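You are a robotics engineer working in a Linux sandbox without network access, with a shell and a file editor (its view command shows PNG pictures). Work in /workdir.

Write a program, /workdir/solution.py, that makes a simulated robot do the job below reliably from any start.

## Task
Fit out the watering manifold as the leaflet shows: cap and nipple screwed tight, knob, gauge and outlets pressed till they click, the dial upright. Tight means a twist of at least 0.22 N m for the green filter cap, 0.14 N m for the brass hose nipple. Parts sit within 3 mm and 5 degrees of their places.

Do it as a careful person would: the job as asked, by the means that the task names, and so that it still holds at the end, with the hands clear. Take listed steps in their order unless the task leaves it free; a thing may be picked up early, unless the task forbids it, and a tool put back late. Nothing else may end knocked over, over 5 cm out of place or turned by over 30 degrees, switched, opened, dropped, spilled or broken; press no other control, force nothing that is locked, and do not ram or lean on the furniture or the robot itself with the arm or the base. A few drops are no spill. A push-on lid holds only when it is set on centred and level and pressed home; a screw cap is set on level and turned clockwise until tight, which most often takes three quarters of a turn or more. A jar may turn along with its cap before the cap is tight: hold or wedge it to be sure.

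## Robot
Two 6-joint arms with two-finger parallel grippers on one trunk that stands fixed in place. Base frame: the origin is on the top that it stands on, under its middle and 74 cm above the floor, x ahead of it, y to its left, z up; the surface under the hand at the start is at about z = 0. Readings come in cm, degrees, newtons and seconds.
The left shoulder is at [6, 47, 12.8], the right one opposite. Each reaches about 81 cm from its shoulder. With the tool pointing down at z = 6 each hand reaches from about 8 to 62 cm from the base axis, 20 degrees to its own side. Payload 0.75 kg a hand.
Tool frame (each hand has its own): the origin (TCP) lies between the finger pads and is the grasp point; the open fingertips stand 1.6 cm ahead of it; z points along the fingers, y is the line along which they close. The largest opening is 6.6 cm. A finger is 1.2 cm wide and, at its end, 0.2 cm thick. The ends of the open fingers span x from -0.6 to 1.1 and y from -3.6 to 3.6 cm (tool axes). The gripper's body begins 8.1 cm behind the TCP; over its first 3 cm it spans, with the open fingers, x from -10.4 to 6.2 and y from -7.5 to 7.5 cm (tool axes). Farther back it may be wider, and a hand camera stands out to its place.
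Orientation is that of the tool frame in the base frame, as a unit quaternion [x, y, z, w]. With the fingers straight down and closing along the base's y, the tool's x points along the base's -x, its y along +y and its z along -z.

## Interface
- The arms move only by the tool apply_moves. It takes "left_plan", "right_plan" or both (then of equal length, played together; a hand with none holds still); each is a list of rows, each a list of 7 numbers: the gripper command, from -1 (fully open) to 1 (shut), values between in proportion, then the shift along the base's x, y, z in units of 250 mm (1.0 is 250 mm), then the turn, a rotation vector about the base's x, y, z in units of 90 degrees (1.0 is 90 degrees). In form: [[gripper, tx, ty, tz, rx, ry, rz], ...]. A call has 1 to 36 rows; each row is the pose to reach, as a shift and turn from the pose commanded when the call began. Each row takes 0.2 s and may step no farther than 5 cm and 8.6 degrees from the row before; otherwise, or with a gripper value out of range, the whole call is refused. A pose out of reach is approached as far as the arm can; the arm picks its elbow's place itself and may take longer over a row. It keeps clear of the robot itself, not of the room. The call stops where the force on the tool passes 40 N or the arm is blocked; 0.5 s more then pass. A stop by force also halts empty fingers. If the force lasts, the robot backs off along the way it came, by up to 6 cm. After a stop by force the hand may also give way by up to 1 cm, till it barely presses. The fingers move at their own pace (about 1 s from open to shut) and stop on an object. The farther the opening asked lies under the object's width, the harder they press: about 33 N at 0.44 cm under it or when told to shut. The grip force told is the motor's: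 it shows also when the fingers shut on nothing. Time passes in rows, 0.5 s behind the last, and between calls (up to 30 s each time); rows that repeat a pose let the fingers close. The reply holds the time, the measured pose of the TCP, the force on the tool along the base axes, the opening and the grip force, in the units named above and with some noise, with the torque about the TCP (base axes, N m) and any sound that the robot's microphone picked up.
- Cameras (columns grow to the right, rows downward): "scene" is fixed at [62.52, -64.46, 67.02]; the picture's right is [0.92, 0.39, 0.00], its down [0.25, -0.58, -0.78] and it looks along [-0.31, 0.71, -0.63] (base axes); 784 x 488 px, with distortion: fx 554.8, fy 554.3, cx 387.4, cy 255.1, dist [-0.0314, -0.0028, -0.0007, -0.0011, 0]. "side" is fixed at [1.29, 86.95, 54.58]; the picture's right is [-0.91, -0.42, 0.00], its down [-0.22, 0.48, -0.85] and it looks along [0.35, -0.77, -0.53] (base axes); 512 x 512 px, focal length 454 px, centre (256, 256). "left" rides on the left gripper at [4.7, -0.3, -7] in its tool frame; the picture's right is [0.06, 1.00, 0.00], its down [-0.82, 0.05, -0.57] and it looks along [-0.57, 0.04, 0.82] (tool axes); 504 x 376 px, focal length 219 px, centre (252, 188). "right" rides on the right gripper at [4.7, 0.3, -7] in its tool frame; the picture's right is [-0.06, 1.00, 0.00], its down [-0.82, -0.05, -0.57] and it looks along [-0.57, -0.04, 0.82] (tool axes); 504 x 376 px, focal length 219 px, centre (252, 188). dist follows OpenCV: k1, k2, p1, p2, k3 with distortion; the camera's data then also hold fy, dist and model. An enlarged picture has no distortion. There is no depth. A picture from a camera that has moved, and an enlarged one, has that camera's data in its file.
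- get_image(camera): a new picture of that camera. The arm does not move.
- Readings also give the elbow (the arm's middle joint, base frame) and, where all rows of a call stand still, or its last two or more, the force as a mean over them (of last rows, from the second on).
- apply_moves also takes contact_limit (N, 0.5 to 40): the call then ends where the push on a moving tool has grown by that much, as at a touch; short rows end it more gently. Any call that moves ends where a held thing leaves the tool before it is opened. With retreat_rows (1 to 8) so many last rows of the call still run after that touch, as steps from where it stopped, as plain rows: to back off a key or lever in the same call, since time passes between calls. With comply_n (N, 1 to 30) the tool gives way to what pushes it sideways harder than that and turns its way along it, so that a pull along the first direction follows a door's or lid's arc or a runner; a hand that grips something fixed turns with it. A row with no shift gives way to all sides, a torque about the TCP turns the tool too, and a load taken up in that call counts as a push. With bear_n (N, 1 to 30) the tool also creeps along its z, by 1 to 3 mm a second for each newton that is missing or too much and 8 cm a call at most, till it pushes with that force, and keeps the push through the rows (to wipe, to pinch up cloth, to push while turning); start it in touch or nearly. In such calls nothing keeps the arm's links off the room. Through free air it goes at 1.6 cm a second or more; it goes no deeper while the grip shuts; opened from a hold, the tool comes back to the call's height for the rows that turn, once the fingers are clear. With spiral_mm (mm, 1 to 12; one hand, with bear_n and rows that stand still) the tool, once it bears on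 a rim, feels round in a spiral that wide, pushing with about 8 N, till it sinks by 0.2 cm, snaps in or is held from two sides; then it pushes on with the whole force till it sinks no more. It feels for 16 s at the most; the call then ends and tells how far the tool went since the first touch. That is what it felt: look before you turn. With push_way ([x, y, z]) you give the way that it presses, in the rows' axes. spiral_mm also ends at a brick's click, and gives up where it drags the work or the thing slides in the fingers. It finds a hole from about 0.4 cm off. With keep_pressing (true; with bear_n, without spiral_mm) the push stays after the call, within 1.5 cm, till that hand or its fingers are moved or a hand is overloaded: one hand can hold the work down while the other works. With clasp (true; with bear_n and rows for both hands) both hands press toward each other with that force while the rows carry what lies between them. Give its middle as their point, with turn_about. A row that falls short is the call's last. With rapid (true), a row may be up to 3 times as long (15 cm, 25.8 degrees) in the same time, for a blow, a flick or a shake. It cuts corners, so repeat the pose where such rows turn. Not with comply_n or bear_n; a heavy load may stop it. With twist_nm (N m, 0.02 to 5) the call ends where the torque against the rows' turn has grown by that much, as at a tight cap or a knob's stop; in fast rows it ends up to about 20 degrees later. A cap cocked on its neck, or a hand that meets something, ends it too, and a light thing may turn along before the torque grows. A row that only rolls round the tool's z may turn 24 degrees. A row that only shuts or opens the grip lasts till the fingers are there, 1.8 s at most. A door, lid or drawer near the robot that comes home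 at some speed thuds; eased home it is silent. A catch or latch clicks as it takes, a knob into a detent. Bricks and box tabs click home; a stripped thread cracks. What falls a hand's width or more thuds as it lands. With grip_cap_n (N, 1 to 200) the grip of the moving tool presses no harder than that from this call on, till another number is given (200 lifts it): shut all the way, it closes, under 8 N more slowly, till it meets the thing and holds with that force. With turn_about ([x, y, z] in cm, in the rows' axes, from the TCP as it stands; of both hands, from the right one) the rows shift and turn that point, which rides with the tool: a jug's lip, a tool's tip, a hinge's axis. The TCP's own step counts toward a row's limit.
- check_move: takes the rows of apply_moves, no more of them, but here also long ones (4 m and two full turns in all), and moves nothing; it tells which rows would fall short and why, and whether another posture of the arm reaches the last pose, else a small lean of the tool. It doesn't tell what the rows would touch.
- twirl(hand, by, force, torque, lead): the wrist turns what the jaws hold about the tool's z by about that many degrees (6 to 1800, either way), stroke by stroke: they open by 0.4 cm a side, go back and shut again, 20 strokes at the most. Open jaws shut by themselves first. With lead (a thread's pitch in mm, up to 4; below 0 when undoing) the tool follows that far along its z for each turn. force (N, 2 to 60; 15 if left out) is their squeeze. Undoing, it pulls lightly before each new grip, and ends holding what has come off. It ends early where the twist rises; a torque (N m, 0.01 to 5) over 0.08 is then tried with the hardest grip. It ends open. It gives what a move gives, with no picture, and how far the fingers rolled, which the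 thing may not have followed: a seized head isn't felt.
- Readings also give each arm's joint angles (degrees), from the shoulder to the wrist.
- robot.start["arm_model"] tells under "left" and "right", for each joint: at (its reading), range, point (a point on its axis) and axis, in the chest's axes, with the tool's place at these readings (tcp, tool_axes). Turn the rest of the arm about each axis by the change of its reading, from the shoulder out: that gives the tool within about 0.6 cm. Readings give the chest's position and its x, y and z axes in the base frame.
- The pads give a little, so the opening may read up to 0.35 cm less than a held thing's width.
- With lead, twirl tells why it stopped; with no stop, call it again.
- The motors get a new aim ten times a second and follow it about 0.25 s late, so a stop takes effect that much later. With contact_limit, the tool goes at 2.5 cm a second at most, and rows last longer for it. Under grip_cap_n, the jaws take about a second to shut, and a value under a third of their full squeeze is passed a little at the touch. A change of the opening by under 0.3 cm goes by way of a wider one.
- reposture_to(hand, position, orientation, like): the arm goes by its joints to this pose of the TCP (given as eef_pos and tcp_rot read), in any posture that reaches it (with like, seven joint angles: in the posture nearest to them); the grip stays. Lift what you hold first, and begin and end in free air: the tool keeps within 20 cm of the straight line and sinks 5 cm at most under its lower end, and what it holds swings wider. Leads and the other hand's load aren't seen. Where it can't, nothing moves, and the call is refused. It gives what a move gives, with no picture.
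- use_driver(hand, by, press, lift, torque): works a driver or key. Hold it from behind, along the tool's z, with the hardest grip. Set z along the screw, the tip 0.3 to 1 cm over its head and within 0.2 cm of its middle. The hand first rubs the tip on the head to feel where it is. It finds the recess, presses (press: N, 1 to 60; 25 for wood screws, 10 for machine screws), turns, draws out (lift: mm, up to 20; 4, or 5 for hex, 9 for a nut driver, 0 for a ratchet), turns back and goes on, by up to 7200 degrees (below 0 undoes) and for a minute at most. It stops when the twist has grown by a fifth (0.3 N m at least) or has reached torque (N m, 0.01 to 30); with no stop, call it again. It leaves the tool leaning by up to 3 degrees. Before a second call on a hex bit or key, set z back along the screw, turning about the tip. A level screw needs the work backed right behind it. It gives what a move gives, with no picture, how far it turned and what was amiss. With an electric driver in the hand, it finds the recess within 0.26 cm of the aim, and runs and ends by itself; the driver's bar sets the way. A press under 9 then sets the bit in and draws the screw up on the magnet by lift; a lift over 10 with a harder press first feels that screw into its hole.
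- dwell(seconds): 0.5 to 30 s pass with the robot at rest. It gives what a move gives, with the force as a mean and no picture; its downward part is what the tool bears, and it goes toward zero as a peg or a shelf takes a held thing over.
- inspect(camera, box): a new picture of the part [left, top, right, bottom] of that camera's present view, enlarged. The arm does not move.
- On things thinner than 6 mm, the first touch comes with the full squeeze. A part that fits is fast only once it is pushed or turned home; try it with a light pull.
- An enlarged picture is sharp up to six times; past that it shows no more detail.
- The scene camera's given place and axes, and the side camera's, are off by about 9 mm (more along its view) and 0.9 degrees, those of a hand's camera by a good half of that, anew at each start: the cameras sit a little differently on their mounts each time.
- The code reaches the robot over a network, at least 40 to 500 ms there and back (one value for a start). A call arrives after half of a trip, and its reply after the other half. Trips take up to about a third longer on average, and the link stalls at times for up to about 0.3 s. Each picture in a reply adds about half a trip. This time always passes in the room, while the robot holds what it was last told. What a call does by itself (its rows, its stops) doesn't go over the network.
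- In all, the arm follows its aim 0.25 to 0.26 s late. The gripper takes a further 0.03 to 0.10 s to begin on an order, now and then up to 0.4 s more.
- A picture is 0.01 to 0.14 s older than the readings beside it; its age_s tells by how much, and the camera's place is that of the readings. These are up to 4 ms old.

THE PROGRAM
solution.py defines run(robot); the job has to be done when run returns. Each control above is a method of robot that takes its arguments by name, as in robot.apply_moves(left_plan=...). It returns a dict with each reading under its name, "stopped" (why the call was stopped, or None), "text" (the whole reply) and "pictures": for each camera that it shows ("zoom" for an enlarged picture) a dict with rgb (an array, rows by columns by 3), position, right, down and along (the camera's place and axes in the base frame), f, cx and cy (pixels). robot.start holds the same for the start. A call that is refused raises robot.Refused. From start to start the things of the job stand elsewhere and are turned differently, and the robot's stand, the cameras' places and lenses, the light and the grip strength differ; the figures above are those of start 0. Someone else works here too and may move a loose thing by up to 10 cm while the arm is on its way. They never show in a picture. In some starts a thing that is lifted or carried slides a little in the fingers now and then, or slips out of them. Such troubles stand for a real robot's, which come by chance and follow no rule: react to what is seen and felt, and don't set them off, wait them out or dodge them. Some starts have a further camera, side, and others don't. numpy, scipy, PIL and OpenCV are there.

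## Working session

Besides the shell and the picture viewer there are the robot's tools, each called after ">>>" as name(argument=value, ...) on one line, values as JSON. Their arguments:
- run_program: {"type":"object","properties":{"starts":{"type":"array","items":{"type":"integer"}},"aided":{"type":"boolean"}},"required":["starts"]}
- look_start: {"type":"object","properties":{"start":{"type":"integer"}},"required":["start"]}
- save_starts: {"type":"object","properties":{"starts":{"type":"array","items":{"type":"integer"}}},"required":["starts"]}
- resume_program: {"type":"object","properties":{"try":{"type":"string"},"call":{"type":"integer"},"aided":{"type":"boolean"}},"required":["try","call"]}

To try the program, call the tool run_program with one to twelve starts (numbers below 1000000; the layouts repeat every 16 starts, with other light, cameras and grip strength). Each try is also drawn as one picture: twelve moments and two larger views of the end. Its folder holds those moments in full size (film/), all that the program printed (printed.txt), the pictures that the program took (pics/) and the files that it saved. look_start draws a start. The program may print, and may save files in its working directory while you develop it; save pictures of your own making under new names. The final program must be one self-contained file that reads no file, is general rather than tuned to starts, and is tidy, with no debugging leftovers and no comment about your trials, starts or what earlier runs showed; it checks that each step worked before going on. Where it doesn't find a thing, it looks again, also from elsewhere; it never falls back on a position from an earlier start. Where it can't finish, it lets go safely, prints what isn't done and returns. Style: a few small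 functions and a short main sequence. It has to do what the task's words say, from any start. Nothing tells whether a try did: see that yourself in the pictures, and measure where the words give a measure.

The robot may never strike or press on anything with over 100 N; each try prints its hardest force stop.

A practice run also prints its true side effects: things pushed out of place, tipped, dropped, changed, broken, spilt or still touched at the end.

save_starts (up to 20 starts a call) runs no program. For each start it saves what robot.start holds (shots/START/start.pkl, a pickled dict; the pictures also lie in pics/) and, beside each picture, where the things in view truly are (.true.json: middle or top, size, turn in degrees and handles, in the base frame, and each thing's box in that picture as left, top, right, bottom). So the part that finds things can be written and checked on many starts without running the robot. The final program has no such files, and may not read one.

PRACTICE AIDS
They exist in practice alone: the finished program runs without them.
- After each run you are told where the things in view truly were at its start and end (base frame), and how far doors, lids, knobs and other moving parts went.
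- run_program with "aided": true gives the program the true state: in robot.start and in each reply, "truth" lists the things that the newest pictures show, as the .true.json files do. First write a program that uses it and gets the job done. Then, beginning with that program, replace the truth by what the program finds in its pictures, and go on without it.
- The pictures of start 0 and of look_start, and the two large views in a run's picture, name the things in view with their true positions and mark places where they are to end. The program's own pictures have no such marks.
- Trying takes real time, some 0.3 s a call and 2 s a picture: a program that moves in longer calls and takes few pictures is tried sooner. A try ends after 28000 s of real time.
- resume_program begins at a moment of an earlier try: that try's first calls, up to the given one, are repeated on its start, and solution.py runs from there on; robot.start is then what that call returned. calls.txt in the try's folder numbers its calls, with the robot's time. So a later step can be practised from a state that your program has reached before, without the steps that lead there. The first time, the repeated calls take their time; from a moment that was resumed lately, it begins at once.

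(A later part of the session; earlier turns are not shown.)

```bash
cd /workdir/dev/src; cat a_head.py b_vision.py
```

```text
"""Fit out the watering manifold, guided by the two hand cameras.

The manifold serves as a calibration target for both arms. Each part is then found by colour, measured by
fitting its outline, gripped, measured again in the fingers, brought over its socket and seated.
Lengths are in cm, angles in radians, poses are 4 x 4 matrices in the base frame.
"""
from collections import Counter
from functools import lru_cache
from itertools import combinations, product
from operator import itemgetter
from typing import NamedTuple

import cv2
import numpy as np
from numpy import radians
from numpy.linalg import inv, norm
from scipy.optimize import least_squares
from scipy.spatial.transform import Rotation

# ---------------------------------------------------------------- what the things look like

# Half sections (radius, height) of the parts, from the foot up.
STEM = [(0, 0), (.33, 0), (.38, .12), (.38, 1.2)]
PROFILES = {
    'ring': [(1.84, .08), (1.9, 0), (2.36, 0), (2.42, .08), (2.42, .38), (2.36, .48), (1.9, .48), (1.84, .38), (1.84, .08)],
    'screen': [(.95, 0), (1.12, 0), (1.22, .11), (1.22, 5.69), (1.12, 5.8), (.95, 5.8), (.95, 0)],
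    'cap': [(0, 3.6), (1.86, 3.6), (1.86, 0), (2.36, 0), (2.36, 3.73), (2.21, 4), (0, 4)],
    'nipple': [(0, 1.6), (1.05, 1.6), (1.05, 0), (1.45, 0), (1.45, 1.7), (1.17, 1.92), (.62, 1.92), (.62, 3.3), (.76, 3.4),
               (.58, 4.2), (.45, 4.2), (.45, 2.5)],
    'knob': STEM + [(.92, 1.2), (.92, 1.73), (1.51, 1.73), (1.51, 3.03), (1.3, 3.3), (0, 3.3)],
    'gauge': STEM + [(.6, 1.2), (.6, 2.18), (2, 2.18), (2, 3.77), (1.91, 3.9), (1.81, 3.9), (0, 3.9)],
    'plug': STEM + [(.8, 1.2), (.8, 2.89), (.7, 3), (0, 3)],
    'dripper': STEM + [(.95, 1.2), (.95, 2.81), (.81, 3.02), (.22, 3.02), (.22, 3.6), (.31, 3.6), (.2, 4.1), (0, 4.1)],
    'mister': STEM + [(.8, 1.2), (.8, 1.96), (.62, 2.19), (.62, 4.85), (.8, 4.97), (.8, 6.34), (.72, 6.45), (.43, 6.45),
                      (.43, 6.85), (.28, 7.1), (0, 7.1)],
}

# The manifold's frame: origin on the table under the plate's middle, y toward the nipple.
PLATE_X, PLATE_Y, PLATE_TOP = 5.45, 19.4, .8
PIPE_Z, SOCKET_TOP = 2.62, 5.4
NIPPLE_Y, KNOB_Y, FILTER_Y, GAUGE_Y = 17.15, 12.15, 6.36, .36
OUTLET_X, OUTLET_YS = 3.0, (-4.24, -8.44, -12.64, -16.84)
MOUTH = [(1, SOCKET_TOP), (.54, SOCKET_TOP), (.405, SOCKET_TOP - .11), (.405, SOCKET_TOP - 1.2)]
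FILTER = [(2.39, PLATE_TOP), (2.39, 5.05), (1.61, 5.05), (1.61, 6.93), (1.29, 6.93), (1.29, 4), (0, 4)]
INLET = [(1.46, PLATE_TOP), (1.46, 4.6), (.85, 4.6), (.85, 5.8), (.58, 5.8), (.58, 4), (0, 4)]
VALVE = [(1.46, PLATE_TOP), (1.46, 4.59), (1, 4.59)] + MOUTH
RISER = [(.7, PIPE_Z), (1, 4.7)] + MOUTH
RISERS = [(x, y) for x in (-OUTLET_X, OUTLET_X) for y in OUTLET_YS] + [(0, GAUGE_Y)]
UPRIGHTS = [(FILTER, (0, FILTER_Y)), (INLET, (0, NIPPLE_Y)), (VALVE, (0, KNOB_Y))] + [(RISER, at) for at in RISERS]
PIPES = [((x, -18), (x, -2.44), .97) for x in (-OUTLET_X, OUTLET_X)] + [
    ((0, -3.65), (0, NIPPLE_Y), 1.06), ((-OUTLET_X, -3.65), (OUTLET_X, -3.65), 1)]
BLOCK_TOP = 1.8
LEAFLET_HALF, LEAFLET_DEPTH, LEAFLET_TOP, LEAFLET_TO_WALL = 21, 15.3, 26.5, 19.5

# The leaflet's steps: a part, where its foot ends up in the manifold's frame, and the height of the socket's mouth.
FILTER_STEPS = [('ring', (0, FILTER_Y, 5.2), 6.93), ('screen', (0, FILTER_Y, 3), 6.93), ('cap', (0, FILTER_Y, 5.7), 6.93)]
OUTLETS = {'plug': [(1, 1), (-1, 2)], 'dripper': [(-1, 0), (-1, 1), (-1, 3)], 'mister': [(1, 0), (1, 2), (1, 3)]}
STEPS = FILTER_STEPS + [
    ('nipple', (0, NIPPLE_Y, 4.6), 5.8), ('knob', (0, KNOB_Y, 4.2), SOCKET_TOP), ('gauge', (0, GAUGE_Y, 4.2), SOCKET_TOP)
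] + [(kind, (side * OUTLET_X, OUTLET_YS[row], 4.2), SOCKET_TOP) for kind in OUTLETS for side, row in OUTLETS[kind]]
TIGHT = {'cap': .22, 'nipple': .14}  # N m
LAID_IN = ('ring', 'screen')

X, Y, Z = np.eye(3)


class Trouble(Exception):
    """A step did not work out; the message says which."""


# ---------------------------------------------------------------- geometry

def unit(v):
    return v / np.maximum(norm(v, axis=-1, keepdims=True), 1e-12)


def turn(vector):
    return cv2.Rodrigues(np.array(vector, float))[0]


def turn_vector(matrix):
    return cv2.Rodrigues(np.ascontiguousarray(matrix))[0].ravel()


def pose(axes=np.eye(3), place=(0, 0, 0)):
    result = np.eye(4)
    result[:3, :3], result[:3, 3] = axes, place
    return result


def put(frame, points):
    return np.asarray(points, float) @ frame[:3, :3].T + frame[:3, 3]


def shifted(frame, shift):
    return pose(frame[:3, :3], frame[:3, 3] + shift)


def nudged(frame, step):
    """The frame turned about its origin by step[:3] and shifted by step[3:]."""
    return pose(turn(step[:3]) @ frame[:3, :3], frame[:3, 3] + step[3:])


def step_between(start, end):
    return np.r_[turn_vector(end[:3, :3] @ start[:3, :3].T), end[:3, 3] - start[:3, 3]]


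def spun_like(frame, other):
    """The frame, turned about its own z so that its x is nearest to the other's."""
    x, y, _ = other[:3, 0] @ frame[:3, :3]
    return frame @ pose(turn(np.arctan2(y, x) * Z))


def tool_axes(yaw, lean):
    """Fingers down, then leaning by `lean` toward the heading `yaw`; a positive lean lowers the camera."""
    return turn(yaw * Z) @ turn((np.pi - lean) * Y)


# ---------------------------------------------------------------- fitting outlines to pictures

class Shape:
    """A thing made of turned solids (profile, origin, axis) and straight edges (start, end)."""

    def __init__(self, solids, lines=(), spacing=.15):
        bands, creases, flanks = [], [], []
        for profile, origin, axis in solids:
            profile = np.array(profile, float)
            u = unit(np.cross(axis, [.3, .5, .1]))
            v = np.cross(axis, u)
            runs = np.diff(profile, axis=0)
            normals = unit(runs[:, ::-1] * [1, -1])
            for i, run in enumerate(runs):
                count = int(np.ceil(norm(run) / spacing)) * (normals[i, 0] > .2)
                flanks += [(len(bands), (k + .5) / count, side) for k in range(count) for side in (1, -1)]
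                bands.append([*origin, *axis, *u, *v, *profile[i], *profile[i + 1], *normals[i]])
            for i in np.nonzero(profile[:, 0])[0]:
                (radius, height), normal = profile[i], unit(normals[max(i - 1, 0):i + 1].sum(0))
                angles = np.linspace(0, 2 * np.pi, max(12, int(2 * np.pi * radius / spacing)), endpoint=False)
                out = np.outer(np.cos(angles), u) + np.outer(np.sin(angles), v)
                creases.append(np.c_[origin + height * axis + radius * out, np.cross(axis, out),
                                     normal[0] * out + normal[1] * axis])
        for start, end in np.array(lines, float):
            points = np.linspace(start, end, int(norm(end - start) / spacing / 2) + 4)[1:-1]
            creases.append(np.c_[points, np.tile(np.r_[unit(end - start), Z], (len(points), 1))])
        self.bands = np.reshape(bands, (-1, 18))
        self.flanks = np.reshape(flanks, (-1, 3))
        self.creases = np.vstack(creases)
        self.spacing, self.size = spacing, norm(self.creases[:, :3].std(0))
        middle, length = self.creases[:, :3].mean(0), np.ptp(self.creases[:, :3], axis=0) * (Y if len(lines) else Z)
        self.ends = np.array([middle - length / 2, middle + length / 2])

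    def hides(self, eye, points):
        """Whether the shape lies between the eye and each point."""
        rays, axes, start = points - eye, self.bands[:, 3:6], eye - self.bands[:, :3]
        r0, z0, r1, z1, nr, nz = self.bands[:, 12:].T
        sz, dz = (start * axes).sum(1), rays @ axes.T
        ss, sd, dd = (start ** 2).sum(1) - sz ** 2, rays @ start.T - dz * sz, (rays ** 2).sum(1)[:, None] - dz ** 2
        k, m = nr * r0 + nz * (z0 - sz), -nz * dz
        a, b, c = nr ** 2 * dd - m * m, nr ** 2 * sd - k * m, nr ** 2 * ss - k * k
        hidden = np.zeros(len(points), bool)
        with np.errstate(all='ignore'):
            root = np.sqrt(np.where(abs(nr) < 1e-3, 0, b * b - a * c))
            for t in ((root - b) / a, (-root - b) / a):
                r, z = np.sqrt(ss + 2 * t * sd + t * t * dd) - r0, sz + t * dz - z0
                along = (r * (r1 - r0) + z * (z1 - z0)) / ((r1 - r0) ** 2 + (z1 - z0) ** 2)
                hidden |= ((t > 0) & (t < 1) & (along >= 0) & (along <= 1) & (abs(nr * r + nz * z) < 5e-3)).any(1)
        return hidden

    def outline(self, eye):
        """Rows of point, tangent and surface normal along all creases and all silhouettes seen from the eye."""
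        band = self.bands[self.flanks[:, 0].astype(int)]
        origin, axis, u, v = np.split(band[:, :12], 4, axis=1)
        r0, z0, r1, z1, nr, nz = np.split(band[:, 12:], 6, axis=1)
        x, y, z = (((eye - origin) * e).sum(1, keepdims=True) for e in (u, v, axis))
        cosine = (nr * r0 + nz * (z0 - z)) / (nr * np.hypot(x, y) + 1e-9)
        angle = np.arctan2(y, x) + self.flanks[:, 2:] * np.arccos(np.clip(cosine, -1, 1))
        out = np.cos(angle) * u + np.sin(angle) * v
        run = (z1 - z0) * axis + (r1 - r0) * out
        rows = np.c_[origin + z0 * axis + r0 * out + self.flanks[:, 1:2] * run, unit(run), nr * out + nz * axis]
        return np.vstack([self.creases, rows[abs(cosine[:, 0]) < 1]])

    def edges(self, picture, frame):
        """The outline points that the picture can show (in the shape's frame) and their normals in the picture."""
        eye = picture.camera[:3, 3]
        rows = self.outline(put(inv(frame), eye))
        rows = rows[picture.shows(put(frame, rows[:, :3]))]
        for shape, place in [(self, frame)] + picture.blockers:
            rows = rows[~shape.hides(put(inv(place), eye), put(inv(place) @ frame, rows[:, :3] + .015 * rows[:, 6:]))]
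        here, next_to = (picture.project(put(frame, rows[:, :3] + k * rows[:, 3:6]))[0] for k in (0, .01))
        return rows[:, :3], unit(next_to - here)[:, ::-1] * [1, -1]


def manifold_shape():
    solids = [(profile, np.r_[at, 0], Z) for profile, at in UPRIGHTS]
    for start, end, radius in PIPES:
        run = np.r_[np.subtract(end, start), 0]
        solids.append(([(0, 0), (radius, 0), (radius, norm(run)), (0, norm(run))], np.r_[start, PIPE_Z], unit(run)))
    corners = [(x * PLATE_X, y * PLATE_Y, PLATE_TOP) for x, y in ((-1, -1), (1, -1), (1, 1), (-1, 1))]
    return Shape(solids, [(corners[i - 1], corners[i]) for i in range(4)], .25)


MANIFOLD = manifold_shape()
LEAFLET_CORNERS = [(0, -LEAFLET_HALF, .2), (0, LEAFLET_HALF, .2), (LEAFLET_DEPTH, LEAFLET_HALF, LEAFLET_TOP),
                   (LEAFLET_DEPTH, -LEAFLET_HALF, LEAFLET_TOP)]
LEAFLET = Shape([], [(LEAFLET_CORNERS[i - 1], LEAFLET_CORNERS[i]) for i in range(4)], .5)
SHAPES = {kind: Shape([(profile, np.zeros(3), Z)], spacing=.12) for kind, profile in PROFILES.items()}


def sample(image, pixels):
    return cv2.remap(image, pixels.astype(np.float32), None, cv2.INTER_LINEAR, borderMode=cv2.BORDER_REPLICATE)


class Picture:
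    """A hand camera's picture, placed by the arm's calibration. `blockers` are known (shape, frame) in its view."""

    def __init__(self, data, arm):
        self.rgb, self.focal, self.centre = data['rgb'], data['f'], np.array([data['cx'], data['cy']])
        self.tone = cv2.GaussianBlur(np.log(self.rgb.astype(np.float32) + 20), (0, 0), .7)
        self.arm, self.width, self.blockers = arm, arm.width, []
        self.joints = arm.solve(camera_pose(data) @ inv(arm.design_mount))
        self.place()

    def place(self):
        self.tool = self.arm.forward(self.joints + self.arm.offsets)
        self.camera = self.tool @ self.arm.mount
        self.covered = np.zeros(self.rgb.shape[:2], np.uint8)
        for finger in both_fingers(FINGER_HULL, self.width):
            self.cover(put(self.tool, finger))

    def cover(self, points):
        cv2.fillConvexPoly(self.covered, cv2.convexHull(np.int32(self.project(points)[0])), 1)
        self.edge_maps.cache_clear()

    def project(self, points):
        local = (points - self.camera[:3, 3]) @ self.camera[:3, :3]
        depth = np.maximum(local[..., 2], .5)
        return local[..., :2] / depth[..., None] * self.focal + self.centre, depth

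    def shows(self, points):
        pixels, depth = self.project(points)
        last = np.array(self.covered.shape[::-1]) - 4
        column, row = np.moveaxis(np.clip(pixels, 0, last).astype(int), -1, 0)
        return (depth > 1) & (pixels > 3).all(-1) & (pixels < last).all(-1) & (self.covered[row, column] == 0)

    def nearest_edges(self, pixels, normals, reach):
        """For each pixel the offset along its normal to the likeliest edge, and that edge's strength (0 to 1)."""
        steps = np.arange(-np.ceil(reach) - 2, np.ceil(reach) + 2.1)
        line = pixels[:, None] + steps[:, None] * normals[:, None]
        tone = sum(sample(self.tone, line + k * normals[:, None, ::-1] * [1, -1]) for k in (-1.5, 0, 1.5)) / 3
        slope = norm(tone[:, 2:] - tone[:, :-2], axis=2) / 2
        before, here, after = slope[:, :-2], slope[:, 1:-1], slope[:, 2:]
        peak = (here > before) & (here >= after) & (here > .02)
        offset = steps[2:-2] + peak * (before - after) / np.minimum(2 * (before - 2 * here + after), -1e-9)
        strength = peak * np.minimum(here / .15, 1)
        best = np.arange(len(pixels)), (strength * np.exp(-(offset / reach) ** 2)).argmax(1)
        return offset[best], strength[best]

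    @lru_cache(14)
    def edge_maps(self, blur):
        """How much of an edge there is at each pixel, for eight directions of its normal."""
        tone = cv2.GaussianBlur(self.tone, (0, 0), blur)
        dx, dy = cv2.Sobel(tone, -1, 1, 0) * blur / 8, cv2.Sobel(tone, -1, 0, 1) * blur / 8
        xx, xy, yy = (dx * dx).sum(2), (dx * dy).sum(2), (dy * dy).sum(2)
        angles = np.arange(8, dtype=np.float32)[:, None, None] * np.pi / 4
        slopes = np.sqrt(abs(xx + yy + (xx - yy) * np.cos(angles) + 2 * xy * np.sin(angles)) / 2)
        return np.clip(slopes - np.roll(slopes, 4, axis=0), 0, .07) * (self.covered == 0)

    def edge_scores(self, points, normals, motions, grain):
        """How well an outline lies on edges after each of some motions, give or take `grain` cm."""
        blur = max(1, grain * self.focal / np.median(self.project(points)[1]))
        maps = self.edge_maps(1.4 ** round(np.log(blur) / np.log(1.4)))
        views = np.float32(np.diag([self.focal, self.focal, 1]) @ inv(self.camera)[:3] @ motions)
        bins, scores = np.round(np.arctan2(normals[:, 1], normals[:, 0]) / np.pi * 8).astype(int) % 8, []
        for some in np.array_split(views, len(views) // 500 + 1):
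            x, y, depth = np.moveaxis(some @ np.float32(np.c_[points, np.ones(len(points))].T), 1, 0)
            column, row = (np.clip(v / depth + np.float32(c + .5), 0, last - 1).astype(np.int32)
                           for v, c, last in zip((x, y), self.centre, maps.shape[:0:-1]))
            scores.append(maps[bins, row, column].sum(1))
        return np.concatenate(scores)


def camera_pose(data):
    u, _, vt = np.linalg.svd(np.array([data['right'], data['down'], data['along']]).T)
    return pose(u @ vt, data['position'])


def search(shape, frame, pictures, spans, count, axes, grains):
    """Unlike frames within +-spans (about and along `axes`) at which the outline lies well on edges, best first.

    The search goes from coarse to fine through `grains` (cm).
    """
    outlines = [(picture, *shape.edges(picture, frame)) for picture in pictures]
    every = max(1, sum(len(points) for _, points, _ in outlines) // 240)
    outlines = [(picture, put(frame, points[::every]), normals[::every])
                for picture, points, normals in outlines if len(points) > 20]
    if not outlines:
        return []
    pivot = np.vstack([points for _, points, _ in outlines]).mean(0)
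    ends = (np.c_[put(frame, shape.ends), np.ones(2)]).T
    random, spans = np.random.default_rng(count), np.array(spans, float)
    steps = random.uniform(-1, 1, (count, 6)) * spans
    for grain, keep in zip(grains, np.linspace(50, 10, len(grains)).astype(int)):
        motions = np.tile(np.eye(4), (len(steps), 1, 1))
        motions[:, :3, :3] = Rotation.from_rotvec(steps[:, :3] @ axes.T).as_matrix()
        motions[:, :3, 3] = pivot + steps[:, 3:] @ axes.T - motions[:, :3, :3] @ pivot
        scores = sum(picture.edge_scores(*outline, motions, grain) for picture, *outline in outlines)
        order, places, best = np.argsort(-scores)[:800], (motions @ ends)[:, :3], []
        places = np.hstack([np.diag([1, 1, .2]) @ picture.camera[:3, :3].T @ places for picture in pictures[:2]])
        while len(order) and len(best) < keep:
            best.append(order[0])
            order = order[norm(places[order] - places[order[0]], axis=1).max(1) > 1.5 * grain]
        jitter = np.minimum(spans / 2, np.repeat([grain / shape.size, grain], 3))
        around = np.repeat(steps[best], 2000 // keep, 0)
        steps = np.vstack([steps[best], np.clip(around + random.normal(size=around.shape) * jitter, -1.5 * spans, 1.5 * spans)])
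    return list(motions[best] @ frame)


def fit(shape, frame, pictures, reaches, doubt, axes=np.eye(3)):
    """Pull the shape's outline onto the pictures' edges, searching ever nearer (`reaches`, cm).

    `doubt` holds how far the given frame may be off about and along `axes`. Returns the frame, the share
    of the outline that lies on edges, and the information matrix of the fit.
    """
    root = np.kron(np.eye(2), axes) / doubt
    first, stiffness = frame, root @ root.T
    share, information = 0., np.zeros((6, 6))
    for reach in reaches:
        matches = []
        for picture in pictures:
            points, normals = shape.edges(picture, frame)
            if len(points) > 10:
                pixels, depth = picture.project(put(frame, points))
                scale = picture.focal / np.median(depth)
                near = np.clip(reach * scale, 1.5, 25)
                offset, strength = picture.nearest_edges(pixels, normals, near)
                matches.append((picture, points, normals, pixels + offset[:, None] * normals, strength, near / 3, scale))
        if not matches:
            return first, 0., information
        for _ in range(3):
            information, pull, on_edge = np.zeros((6, 6)), np.zeros(6), []
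            for picture, points, normals, goals, strength, spread, scale in matches:
                world = put(frame, points)
                pixels, depth = picture.project(world)
                miss = ((goals - pixels) * normals).sum(1)
                slope = np.c_[normals * picture.focal, -(normals * (pixels - picture.centre)).sum(1)] / depth[:, None]
                slope = slope @ picture.camera[:3, :3].T
                slope = np.c_[np.cross(world - frame[:3, 3], slope), slope]
                weight = strength / (spread + miss ** 2 / spread) ** 2 / 10
                information += slope.T @ (slope * weight[:, None])
                pull += slope.T @ (weight * miss)
                on_edge.append((abs(miss) < max(.8, .04 * scale)) & (strength > 0))
            frame = nudged(frame, np.linalg.solve(information + stiffness, pull + stiffness @ step_between(frame, first)))
            share = np.concatenate(on_edge).mean()
    return frame, share, information


def locate(shape, frame, pictures, spans, count=3000, axes=np.eye(3)):
    """Search for a shape within +-spans of a frame and fit it; returns what `fit` returns."""
    doubt = np.maximum(spans, 1e-3)
    starts = search(shape, frame, pictures, spans, count, axes, shape.spacing * np.array([1.5, 1.1, .8, .6, .4, .3]))
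    reaches = shape.spacing * np.array([1.2, .8, .4])
    return max((fit(shape, start, pictures, reaches, doubt, axes) for start in [frame] + starts[:4]), key=itemgetter(1))


def polish(shape, frame, pictures, spans, axes=np.eye(3)):
    """Like `locate`, but finely and close by: this tells apart edges that lie side by side."""
    starts = search(shape, frame, pictures, spans, 8000, axes, shape.spacing * np.array([.4, .3, .2, .15]))
    reaches = shape.spacing * np.array([.5, .3])
    return max((fit(shape, start, pictures, reaches, spans, axes) for start in [frame] + starts[:3]), key=itemgetter(1))
```

```bash
cd /workdir/dev/src; cat c_arm.py d_calib.py f_room.py
```

```text
# ---------------------------------------------------------------- the arms

# A finger in the tool frame, y counted from its inner face: its outline seen from the side, and its edges
# as the hand camera sees them.
PAD = np.array([(-2.44, 0, -5), (-.11, 0, 1.61), (.89, 0, 1.61), (1.84, 0, -3.2)])
FINGER_EDGES = np.array([[(.89, .15, 1.61), (1.4, 1.31, -.97)], [(.89, 0, 1.61), (-.11, 0, 1.61)],
                         [(-.11, 0, 1.61), (-1.28, .32, -1.7)]])
FINGER_HULL = np.array([(-.15, -.03, 1.66), (.93, -.03, 1.66), (.93, .25, 1.66), (2.05, 2.7, -3.6), (-2.6, .6, -5.2),
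                        (-2.6, 4, -5.2), (1.5, 4.5, -5)])


def both_fingers(points, width):
    return [(points + [0, width / 2, 0]) * [1, side, 1] for side in (1, -1)]


class Arm:
    """One arm: its kinematics, its calibration and its moves. Poses given to it and by it are true ones."""

    def __init__(self, link, name):
        self.link, self.name, self.side = link, name, 1 if name == 'left' else -1
        model = link.reading['arm_model'][name]
        shoulder, elbow, wrist = np.array(model['point'])[[1, 3, 5]]
        self.shoulder = shoulder + [0, 0, link.reading['chest position'][2]]
        self.lengths = norm(elbow - shoulder), norm(wrist - elbow), norm(model['tcp'] - wrist)
        self.limits = radians(np.array(model['range'])[[0, 1, 3, 4, 5, 6]])
        self.limits[1:3] += (self.solve(self.read_pose())[1:3] - radians(model['at'])[[1, 3]])[:, None]
        self.limits[[3, 4], 0], self.limits[3, 1] = radians([-100, 18]), radians(100)
        self.design_mount = self.mount = inv(self.read_pose()) @ camera_pose(link.reading['pictures'][name])
        self.offsets = np.zeros(6)
        self.opening, self.table_tone = 6.6, None

    def forward(self, joints):
        waist, shoulder, elbow, twist, bend, roll = joints
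        upper = turn(waist * Z) @ turn(shoulder * Y)
        fore = upper @ turn(elbow * Y)
        hand = fore @ turn(twist * Z) @ turn(bend * Y) @ turn(roll * Z)
        return pose(hand, self.shoulder + np.c_[upper[:, 2], fore[:, 2], hand[:, 2]] @ self.lengths)

    def solve(self, tool):
        """The joint angles for a tool pose; the arm is stretched out where it does not reach."""
        upper, fore, hand = self.lengths
        x, y, z = tool[:3, 3] - hand * tool[:3, 2] - self.shoulder
        elbow = np.arccos(np.clip((x * x + y * y + z * z - upper ** 2 - fore ** 2) / (2 * upper * fore), -1, 1))
        shoulder = np.arctan2(np.hypot(x, y), z) - np.arctan2(fore * np.sin(elbow), upper + fore * np.cos(elbow))
        waist = np.arctan2(y, x)
        wrist = (turn(waist * Z) @ turn((shoulder + elbow) * Y)).T @ tool[:3, :3]
        return np.array([waist, shoulder, elbow, np.arctan2(wrist[1, 2], wrist[0, 2]),
                         np.arccos(np.clip(wrist[2, 2], -1, 1)), np.arctan2(wrist[2, 1], -wrist[2, 0])])

    def slack(self, tool):
        """How far the pose keeps the joints from their ends and from a straight elbow; negative beyond them."""
        joints = self.solve(tool)
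        return min(joints[2] - radians(20), *(joints - self.limits[:, 0]), *(self.limits[:, 1] - radians(4) - joints),
                   joints[5] - self.limits[5, 0] - radians(4))

    def read_pose(self):
        reading = self.link.reading
        return pose(Rotation.from_quat(reading[self.name + '_tcp_rot']).as_matrix(), reading[self.name + '_eef_pos'])

    @property
    def tool(self):
        return self.forward(self.solve(self.read_pose()) + self.offsets)

    @property
    def width(self):
        return self.link.reading[self.name + '_width']

    @property
    def roll(self):
        return self.solve(self.read_pose())[5]

    @property
    def twist(self):
        """The torque (N m) that holds the tool back from rolling clockwise."""
        return -self.read_pose()[:3, 2] @ self.link.reading[self.name + '_moment']

    def play(self, steps, **options):
        """Run rows given as turns and shifts from the pose last commanded."""
        rows = [[float(v) for v in (1 - self.opening / 3.3, *step[3:] / 25, *step[:3] / radians(90))] for step in steps]
        return self.link.call('apply_moves', **{self.name + '_plan': rows}, **options)

    def follow(self, tools):
        """Pass through tool poses, one a row."""
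        for k in range(0, len(tools), 36):
            start = self.read_pose()
            steps = [step_between(start, self.forward(self.solve(tool) - self.offsets)) for tool in tools[k:k + 36]]
            reply = self.play(steps)
            if reply['stopped'] or 'out of reach' in reply['text']:
                break
        return reply

    def ease(self, goal, point, gain=1):
        """Back off and ease in to where `point` (tool frame) is at the goal pose.

        The joints stick, but they come to rest alike when they arrive alike, and then go on straight down.
        """
        tool = self.tool
        miss = np.r_[step_between(tool, goal)[:3], put(goal, point) - put(tool, point)] * gain
        back = np.r_[radians(3) * unit((tool[:3, 3] - self.shoulder) * [1, 1, 0]), 2.5 * Z]
        count = int(max(norm((miss + back)[3:]) / 3, norm((miss + back)[:3]) / radians(6))) + 1
        steps = [*np.linspace(0, miss + back, count + 1)[1:], *(miss + k * back for k in (1, .6, .25, .08, 0))]
        self.demand(self.play([step - np.r_[0, 0, 0, np.cross(step[:3], tool[:3, :3] @ point)] for step in steps]))

    def settle(self, goal, point, across=.08):
        """Ease in again and again till `point` is where it would be at the goal pose."""
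        for gain in (1, 1, .7, .7, .7):
            miss = put(goal, point) - put(self.tool, point)
            if norm(miss[:2]) < across and abs(miss[2]) < .25:
                break
            self.ease(goal, point, gain)

    def sink(self, depth, pace=.5, **options):
        """Go straight down from the pose last commanded; up for a negative depth."""
        count = int(abs(depth) / pace) + 1
        return self.play([np.r_[0, 0, 0, -depth * Z] * (k + 1) / count for k in range(count)], **options)

    def spin(self, angle, depth=0, pace=radians(20), **options):
        """Roll the tool about its own axis, clockwise for a positive angle, and go down by `depth` meanwhile."""
        count, step = int(abs(angle) / pace) + 1, np.r_[angle * self.read_pose()[:3, 2], -depth * Z]
        return self.play([step * (k + 1) / count for k in range(count)], **options)

    def bear(self, force, rows=6, **options):
        return self.play([np.zeros(6)] * rows, bear_n=force, push_way=[0, 0, -1], **options)

    def demand(self, reply):
        if reply['stopped']:
            raise Trouble(f'the {self.name} arm was stopped: {reply["stopped"]}')

    def grip(self, opening, **options):
        self.opening = float(np.clip(opening, 0, 6.6))
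        return self.play([np.zeros(6)], **options)

    def look(self, point=None, span=0):
        """A picture: the whole view, or enlarged to about `span` cm around a point."""
        if point is None:
            return Picture(self.link.call('get_image', camera=self.name)['pictures'][self.name], self)
        lens = self.link.lenses[self.name]
        size = np.array(lens['rgb'].shape[1::-1])
        x, y, depth = put(inv(self.tool @ self.mount), point)
        half = size / 2 / np.clip(size[1] * depth / lens['f'] / span, 1.2, 6)
        middle = np.clip(np.array([x, y]) / depth * lens['f'] + [lens['cx'], lens['cy']], half, size - half)
        box = [int(v) for v in (*middle - half, *middle + half)]
        return Picture(self.link.call('inspect', camera=self.name, box=box)['pictures']['zoom'], self)


class Link:
    """The robot, with its latest readings and the number of clicks that it has heard."""

    def __init__(self, robot):
        self.robot, self.reading, self.lenses = robot, robot.start, robot.start['pictures']
        self.clicks = 0

    def call(self, name, **arguments):
        try:
            reply = getattr(self.robot, name)(**arguments)
        except self.robot.Refused as refusal:
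            raise Trouble(f'{name} was refused: {refusal}')
        if 'left_eef_pos' in reply:
            self.reading = reply
        self.clicks += any(sound in str(reply.get('heard')) for sound in ('snap', 'click'))
        return reply


def joint_path(arm, tools, pace=1.):
    """Rows that lead through the tool poses with the joints moving evenly, easing off at the end."""
    corners = [arm.solve(tool) for tool in tools]
    joints = np.vstack([np.linspace(a, b, 12, endpoint=False) for a, b in zip(corners, corners[1:])] + corners[-1:])
    poses = [arm.forward(q) for q in joints]
    steps = np.array([step_between(a, b) for a, b in zip(poses, poses[1:])])
    rows = np.maximum(norm(steps[:, 3:], axis=1) / 4.2, norm(steps[:, :3], axis=1) / radians(7.8))
    rows = np.r_[0, np.cumsum(rows)] / pace
    marks = np.r_[np.linspace(0, max(rows[-1] - .6, 0), int(rows[-1] + .4) + 1)[1:], max(rows[-1] - .15, 0), rows[-1]]
    return [arm.forward([np.interp(mark, rows, column) for column in joints.T]) for mark in marks]


# ---------------------------------------------------------------- calibration

class Calibration:
    """The manifold's pose, the arms' joint offsets and the cameras' mounts, from all sightings so far."""

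    DOUBT = np.r_[np.tile(np.r_[radians([1.5, .7, .7, 4, 4, 4]), radians([.6] * 3), [.6] * 3], 2), 1, 50, 50, .02]

    def __init__(self, arms):
        self.arms, self.values = arms, np.zeros(28)
        self.sightings, self.fingers = {}, []
        self.guess = self.manifold = None

    def adopt(self, values):
        for arm, own in zip(self.arms, values[:24].reshape(2, 12)):
            arm.offsets, arm.mount = own[:6], nudged(arm.design_mount, own[6:])
        if self.guess is not None:
            self.manifold = nudged(self.guess, np.r_[0, 0, values[24:]])

    def miss(self, picture):
        """How far a sighting is from what the calibration predicts, in units of its own uncertainty."""
        arm, (seen, anchor, weight, _) = picture.arm, self.sightings[picture]
        camera = arm.forward(picture.joints + arm.offsets) @ arm.mount
        return weight @ step_between(camera @ seen @ anchor, self.manifold @ anchor)

    def misfit(self, values):
        self.adopt(values)
        misses = [self.miss(picture) for picture in self.sightings]
        misses += [weight @ step_between(arm.mount @ seen, np.eye(4)) for arm, seen, weight in self.fingers]
        return np.concatenate([values / self.DOUBT] + [miss / (1 + miss @ miss / 40) ** .35 for miss in misses])

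    def update(self):
        self.values = least_squares(self.misfit, self.values, x_scale=np.minimum(self.DOUBT, 1), max_nfev=8, ftol=1e-3).x
        self.adopt(self.values)

    @staticmethod
    def weight(information, transfer, noise):
        spread = transfer @ inv(information + 1e-3 * np.eye(6)) @ transfer.T + np.diag(np.repeat(noise, 3) ** 2)
        return np.linalg.cholesky(inv(spread)).T

    def note_manifold(self, picture, frame, spans, count=3000):
        """Search a picture for the manifold around a frame, and keep the best sighting of that picture."""
        picture.place()
        frame, share, information = locate(MANIFOLD, frame, [picture], spans, count)
        points, transfer = MANIFOLD.edges(picture, frame)[0], np.eye(6)
        if len(points) > 500 and share > self.sightings.get(picture, [.45])[-1]:
            if self.guess is None:
                self.guess = pose(turn(np.arctan2(frame[1, 0], frame[0, 0]) * Z), frame[:3, 3] * [1, 1, 0])
            transfer[3:, :3] = np.cross(frame[:3, :3] @ points.mean(0), np.eye(3))
            weight = self.weight(information, transfer, (radians(.12), .03))
            self.sightings[picture] = inv(picture.camera) @ frame, pose(place=points.mean(0)), weight, share
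            self.update()

    def note_fingers(self, picture):
        """Take in where a picture shows the fingertips."""
        shape = Shape([], np.vstack(both_fingers(FINGER_EDGES, picture.width)), .05)
        picture.covered[:] = 0
        frame, share, information = locate(shape, picture.tool, [picture], (.005, .005, .005, 1, 1, 1), 10000)
        if share > .6:
            weight = self.weight(information, np.kron(np.eye(2), picture.tool[:3, :3].T), (radians(.2), .015))
            self.fingers.append((picture.arm, inv(picture.camera) @ frame, weight))
            self.update()
        return share

    def agreeing(self, arm):
        return [picture for picture in self.sightings if picture.arm is arm and norm(self.miss(picture)) < 4.5]


# ---------------------------------------------------------------- keeping clear

CELL, CORNER, GRID = .25, np.array([-20., -85.]), (420, 680)
MARGINS, CROWDING = (0, .25, .5, 1, 1.75), (np.inf, 8, 4, 1.5, .4, 0)


def cells(points):
    """Row and column of the table's grid under each point."""
    index = np.clip((np.asarray(points)[..., :2] - CORNER) / CELL + .5, 0, np.array(GRID) - 1).astype(int)
    return index[..., 0], index[..., 1]


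def stamp(heights, points, radius, top):
    """Raise the height map to `top` within `radius` of the points' convex hull."""
    hull, area = cv2.convexHull(np.int32(np.c_[cells(points)][:, ::-1])), np.zeros(GRID, np.uint8)
    cv2.fillConvexPoly(area, hull, 1)
    cv2.polylines(area, [hull], True, 1, max(1, int(2 * radius / CELL + .5)))
    np.maximum(heights, area * np.float32(top), out=heights)


def surface(kind, frame=np.eye(4), count=16):
    """Points on the circles of a part's profile."""
    angles = np.linspace(0, 2 * np.pi, count, endpoint=False)
    return put(frame, [(r * x, r * y, z) for r, z in PROFILES[kind] for x, y in zip(np.cos(angles), np.sin(angles))])


def block_points(xs, ys, zs, spacing=1.3):
    """Points on the faces of a box."""
    ticks = [np.linspace(a, b, int((b - a) / spacing) + 2) for a, b in (xs, ys, zs)]
    points = np.array(list(product(*ticks)))
    return points[((points == points.min(0)) | (points == points.max(0))).any(1)]


HAND_BODY = np.vstack([block_points((-3.8, 3.8), (-7.7, 7.7), (-11, -7.7)), block_points((3, 6.5), (-2, 2), (-8, -5.3)),
                       block_points((-10.8, 6.5), (-4, 4), (-12, -7.7), 1.7),
                       block_points((-4.5, 4.5), (-4.5, 4.5), (-23, -13), 3)])
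FINGER_BODY = np.array([(-.11 - .35 * back + x * (1 + .55 * back), y * (.15 + .45 * back), 1.61 - back)
                        for back in (0, .5, 1, 1.7, 2.5, 3.5, 4.5, 6, 7.5) for x in (0, .5, 1) for y in (0, .5, 1)])


def hand_points(opening):
    return np.vstack([HAND_BODY, *both_fingers(FINGER_BODY, opening)])


class Room:
    """The heights of everything that the hands must keep off, widened by several margins."""

    def __init__(self, heights):
        kernels = [cv2.getStructuringElement(cv2.MORPH_ELLIPSE, (2 * int(m / CELL) + 1,) * 2) for m in MARGINS]
        self.heights, self.widened = heights, np.array([cv2.dilate(heights, kernel) for kernel in kernels])

    def clearance(self, points):
        """How many of the margins the points keep."""
        return int((self.widened[(slice(None), *cells(points))] <= points[:, 2]).all(1).sum())


def fixed_heights(arms, manifold, leaflets):
    """The robot, the manifold, the leaflets, the wall behind them, and the neighbours' things at both ends."""
    x, y = np.float32(CORNER[:, None, None] + CELL * np.indices(GRID))
    wall = min(leaflet[0, 3] for leaflet in leaflets) + LEAFLET_TO_WALL - 1
    heights = np.select([x > wall, y > 61, y < -53], [99, 9, 10])
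    for leaflet in leaflets:
        behind, beside = np.moveaxis(put(inv(leaflet), np.dstack([x, y, 0 * x]))[..., :2], 2, 0)
        slope = np.minimum((behind + 1) / LEAFLET_DEPTH, 1) * LEAFLET_TOP
        heights = np.float32(np.maximum(heights, slope * (abs(beside) < LEAFLET_HALF + .7)))
    stamp(heights, [(0, 0)], 5.5, 5)
    stamp(heights, [(0, 0), (-10, 0)], 4, 99)
    for arm in arms:
        for radius, top in ((10.8, 1), (7.5, 18)):
            stamp(heights, [arm.shoulder], radius, top)
    if manifold is not None:
        stamp(heights, put(manifold, list(product((-PLATE_X, PLATE_X), (-PLATE_Y, PLATE_Y), [0]))), 0, PLATE_TOP)
        for start, end, radius in PIPES:
            stamp(heights, put(manifold, [(*start, 0), (*end, 0)]), radius, PIPE_Z + radius)
        for profile, at in UPRIGHTS:
            for radius, top in profile[1:4:2]:
                stamp(heights, put(manifold, [(*at, 0)]), radius, top)
    return heights


def raised(arm, tool, height):
    """A reachable pose at `height`, as nearly over the given one as can be."""
    outward = unit((tool[:3, 3] - arm.shoulder) * [1, 1, 0])
    poses = [shifted(tool, max(height - tool[2, 3], 0) * Z + k * outward) for k in sorted(range(-20, 11), key=abs)]
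    return next((each for each in poses if arm.slack(each) > -radians(3)), tool)


def travel(arm, goal, room, load=np.zeros((0, 3))):
    """Move to a tool pose by whichever of several ways keeps the hand and its load clearest."""
    points = np.vstack([hand_points(max(arm.width, arm.opening)), load])
    middle = pose(tool_axes(0, 0), (30, 25 * arm.side, 24))

    def cost(way):
        tools = joint_path(arm, way, .4)
        crowding = np.array([len(MARGINS) - room.clearance(put(tool, points) - 1.5 * Z) for tool in tools])
        return (crowding ** 2).sum() + .05 * len(tools)

    for heights in ((0, 15, 20, 26), (0, 15, 20), (0, 15)):
        ways = [[arm.tool, raised(arm, arm.tool, height), *via, raised(arm, goal, height), goal]
                for via in ([], [middle]) for height in heights]
        arm.demand(arm.follow(joint_path(arm, min(ways, key=cost))))
        if norm(arm.tool[:3, 3] - goal[:3, 3]) < 3 and norm(step_between(arm.tool, goal)[:3]) < radians(10):
            return
        say('   not arrived', step_between(arm.tool, goal), 'call', len(LOG))  #dev
    raise Trouble(f'the {arm.name} arm did not arrive')
```

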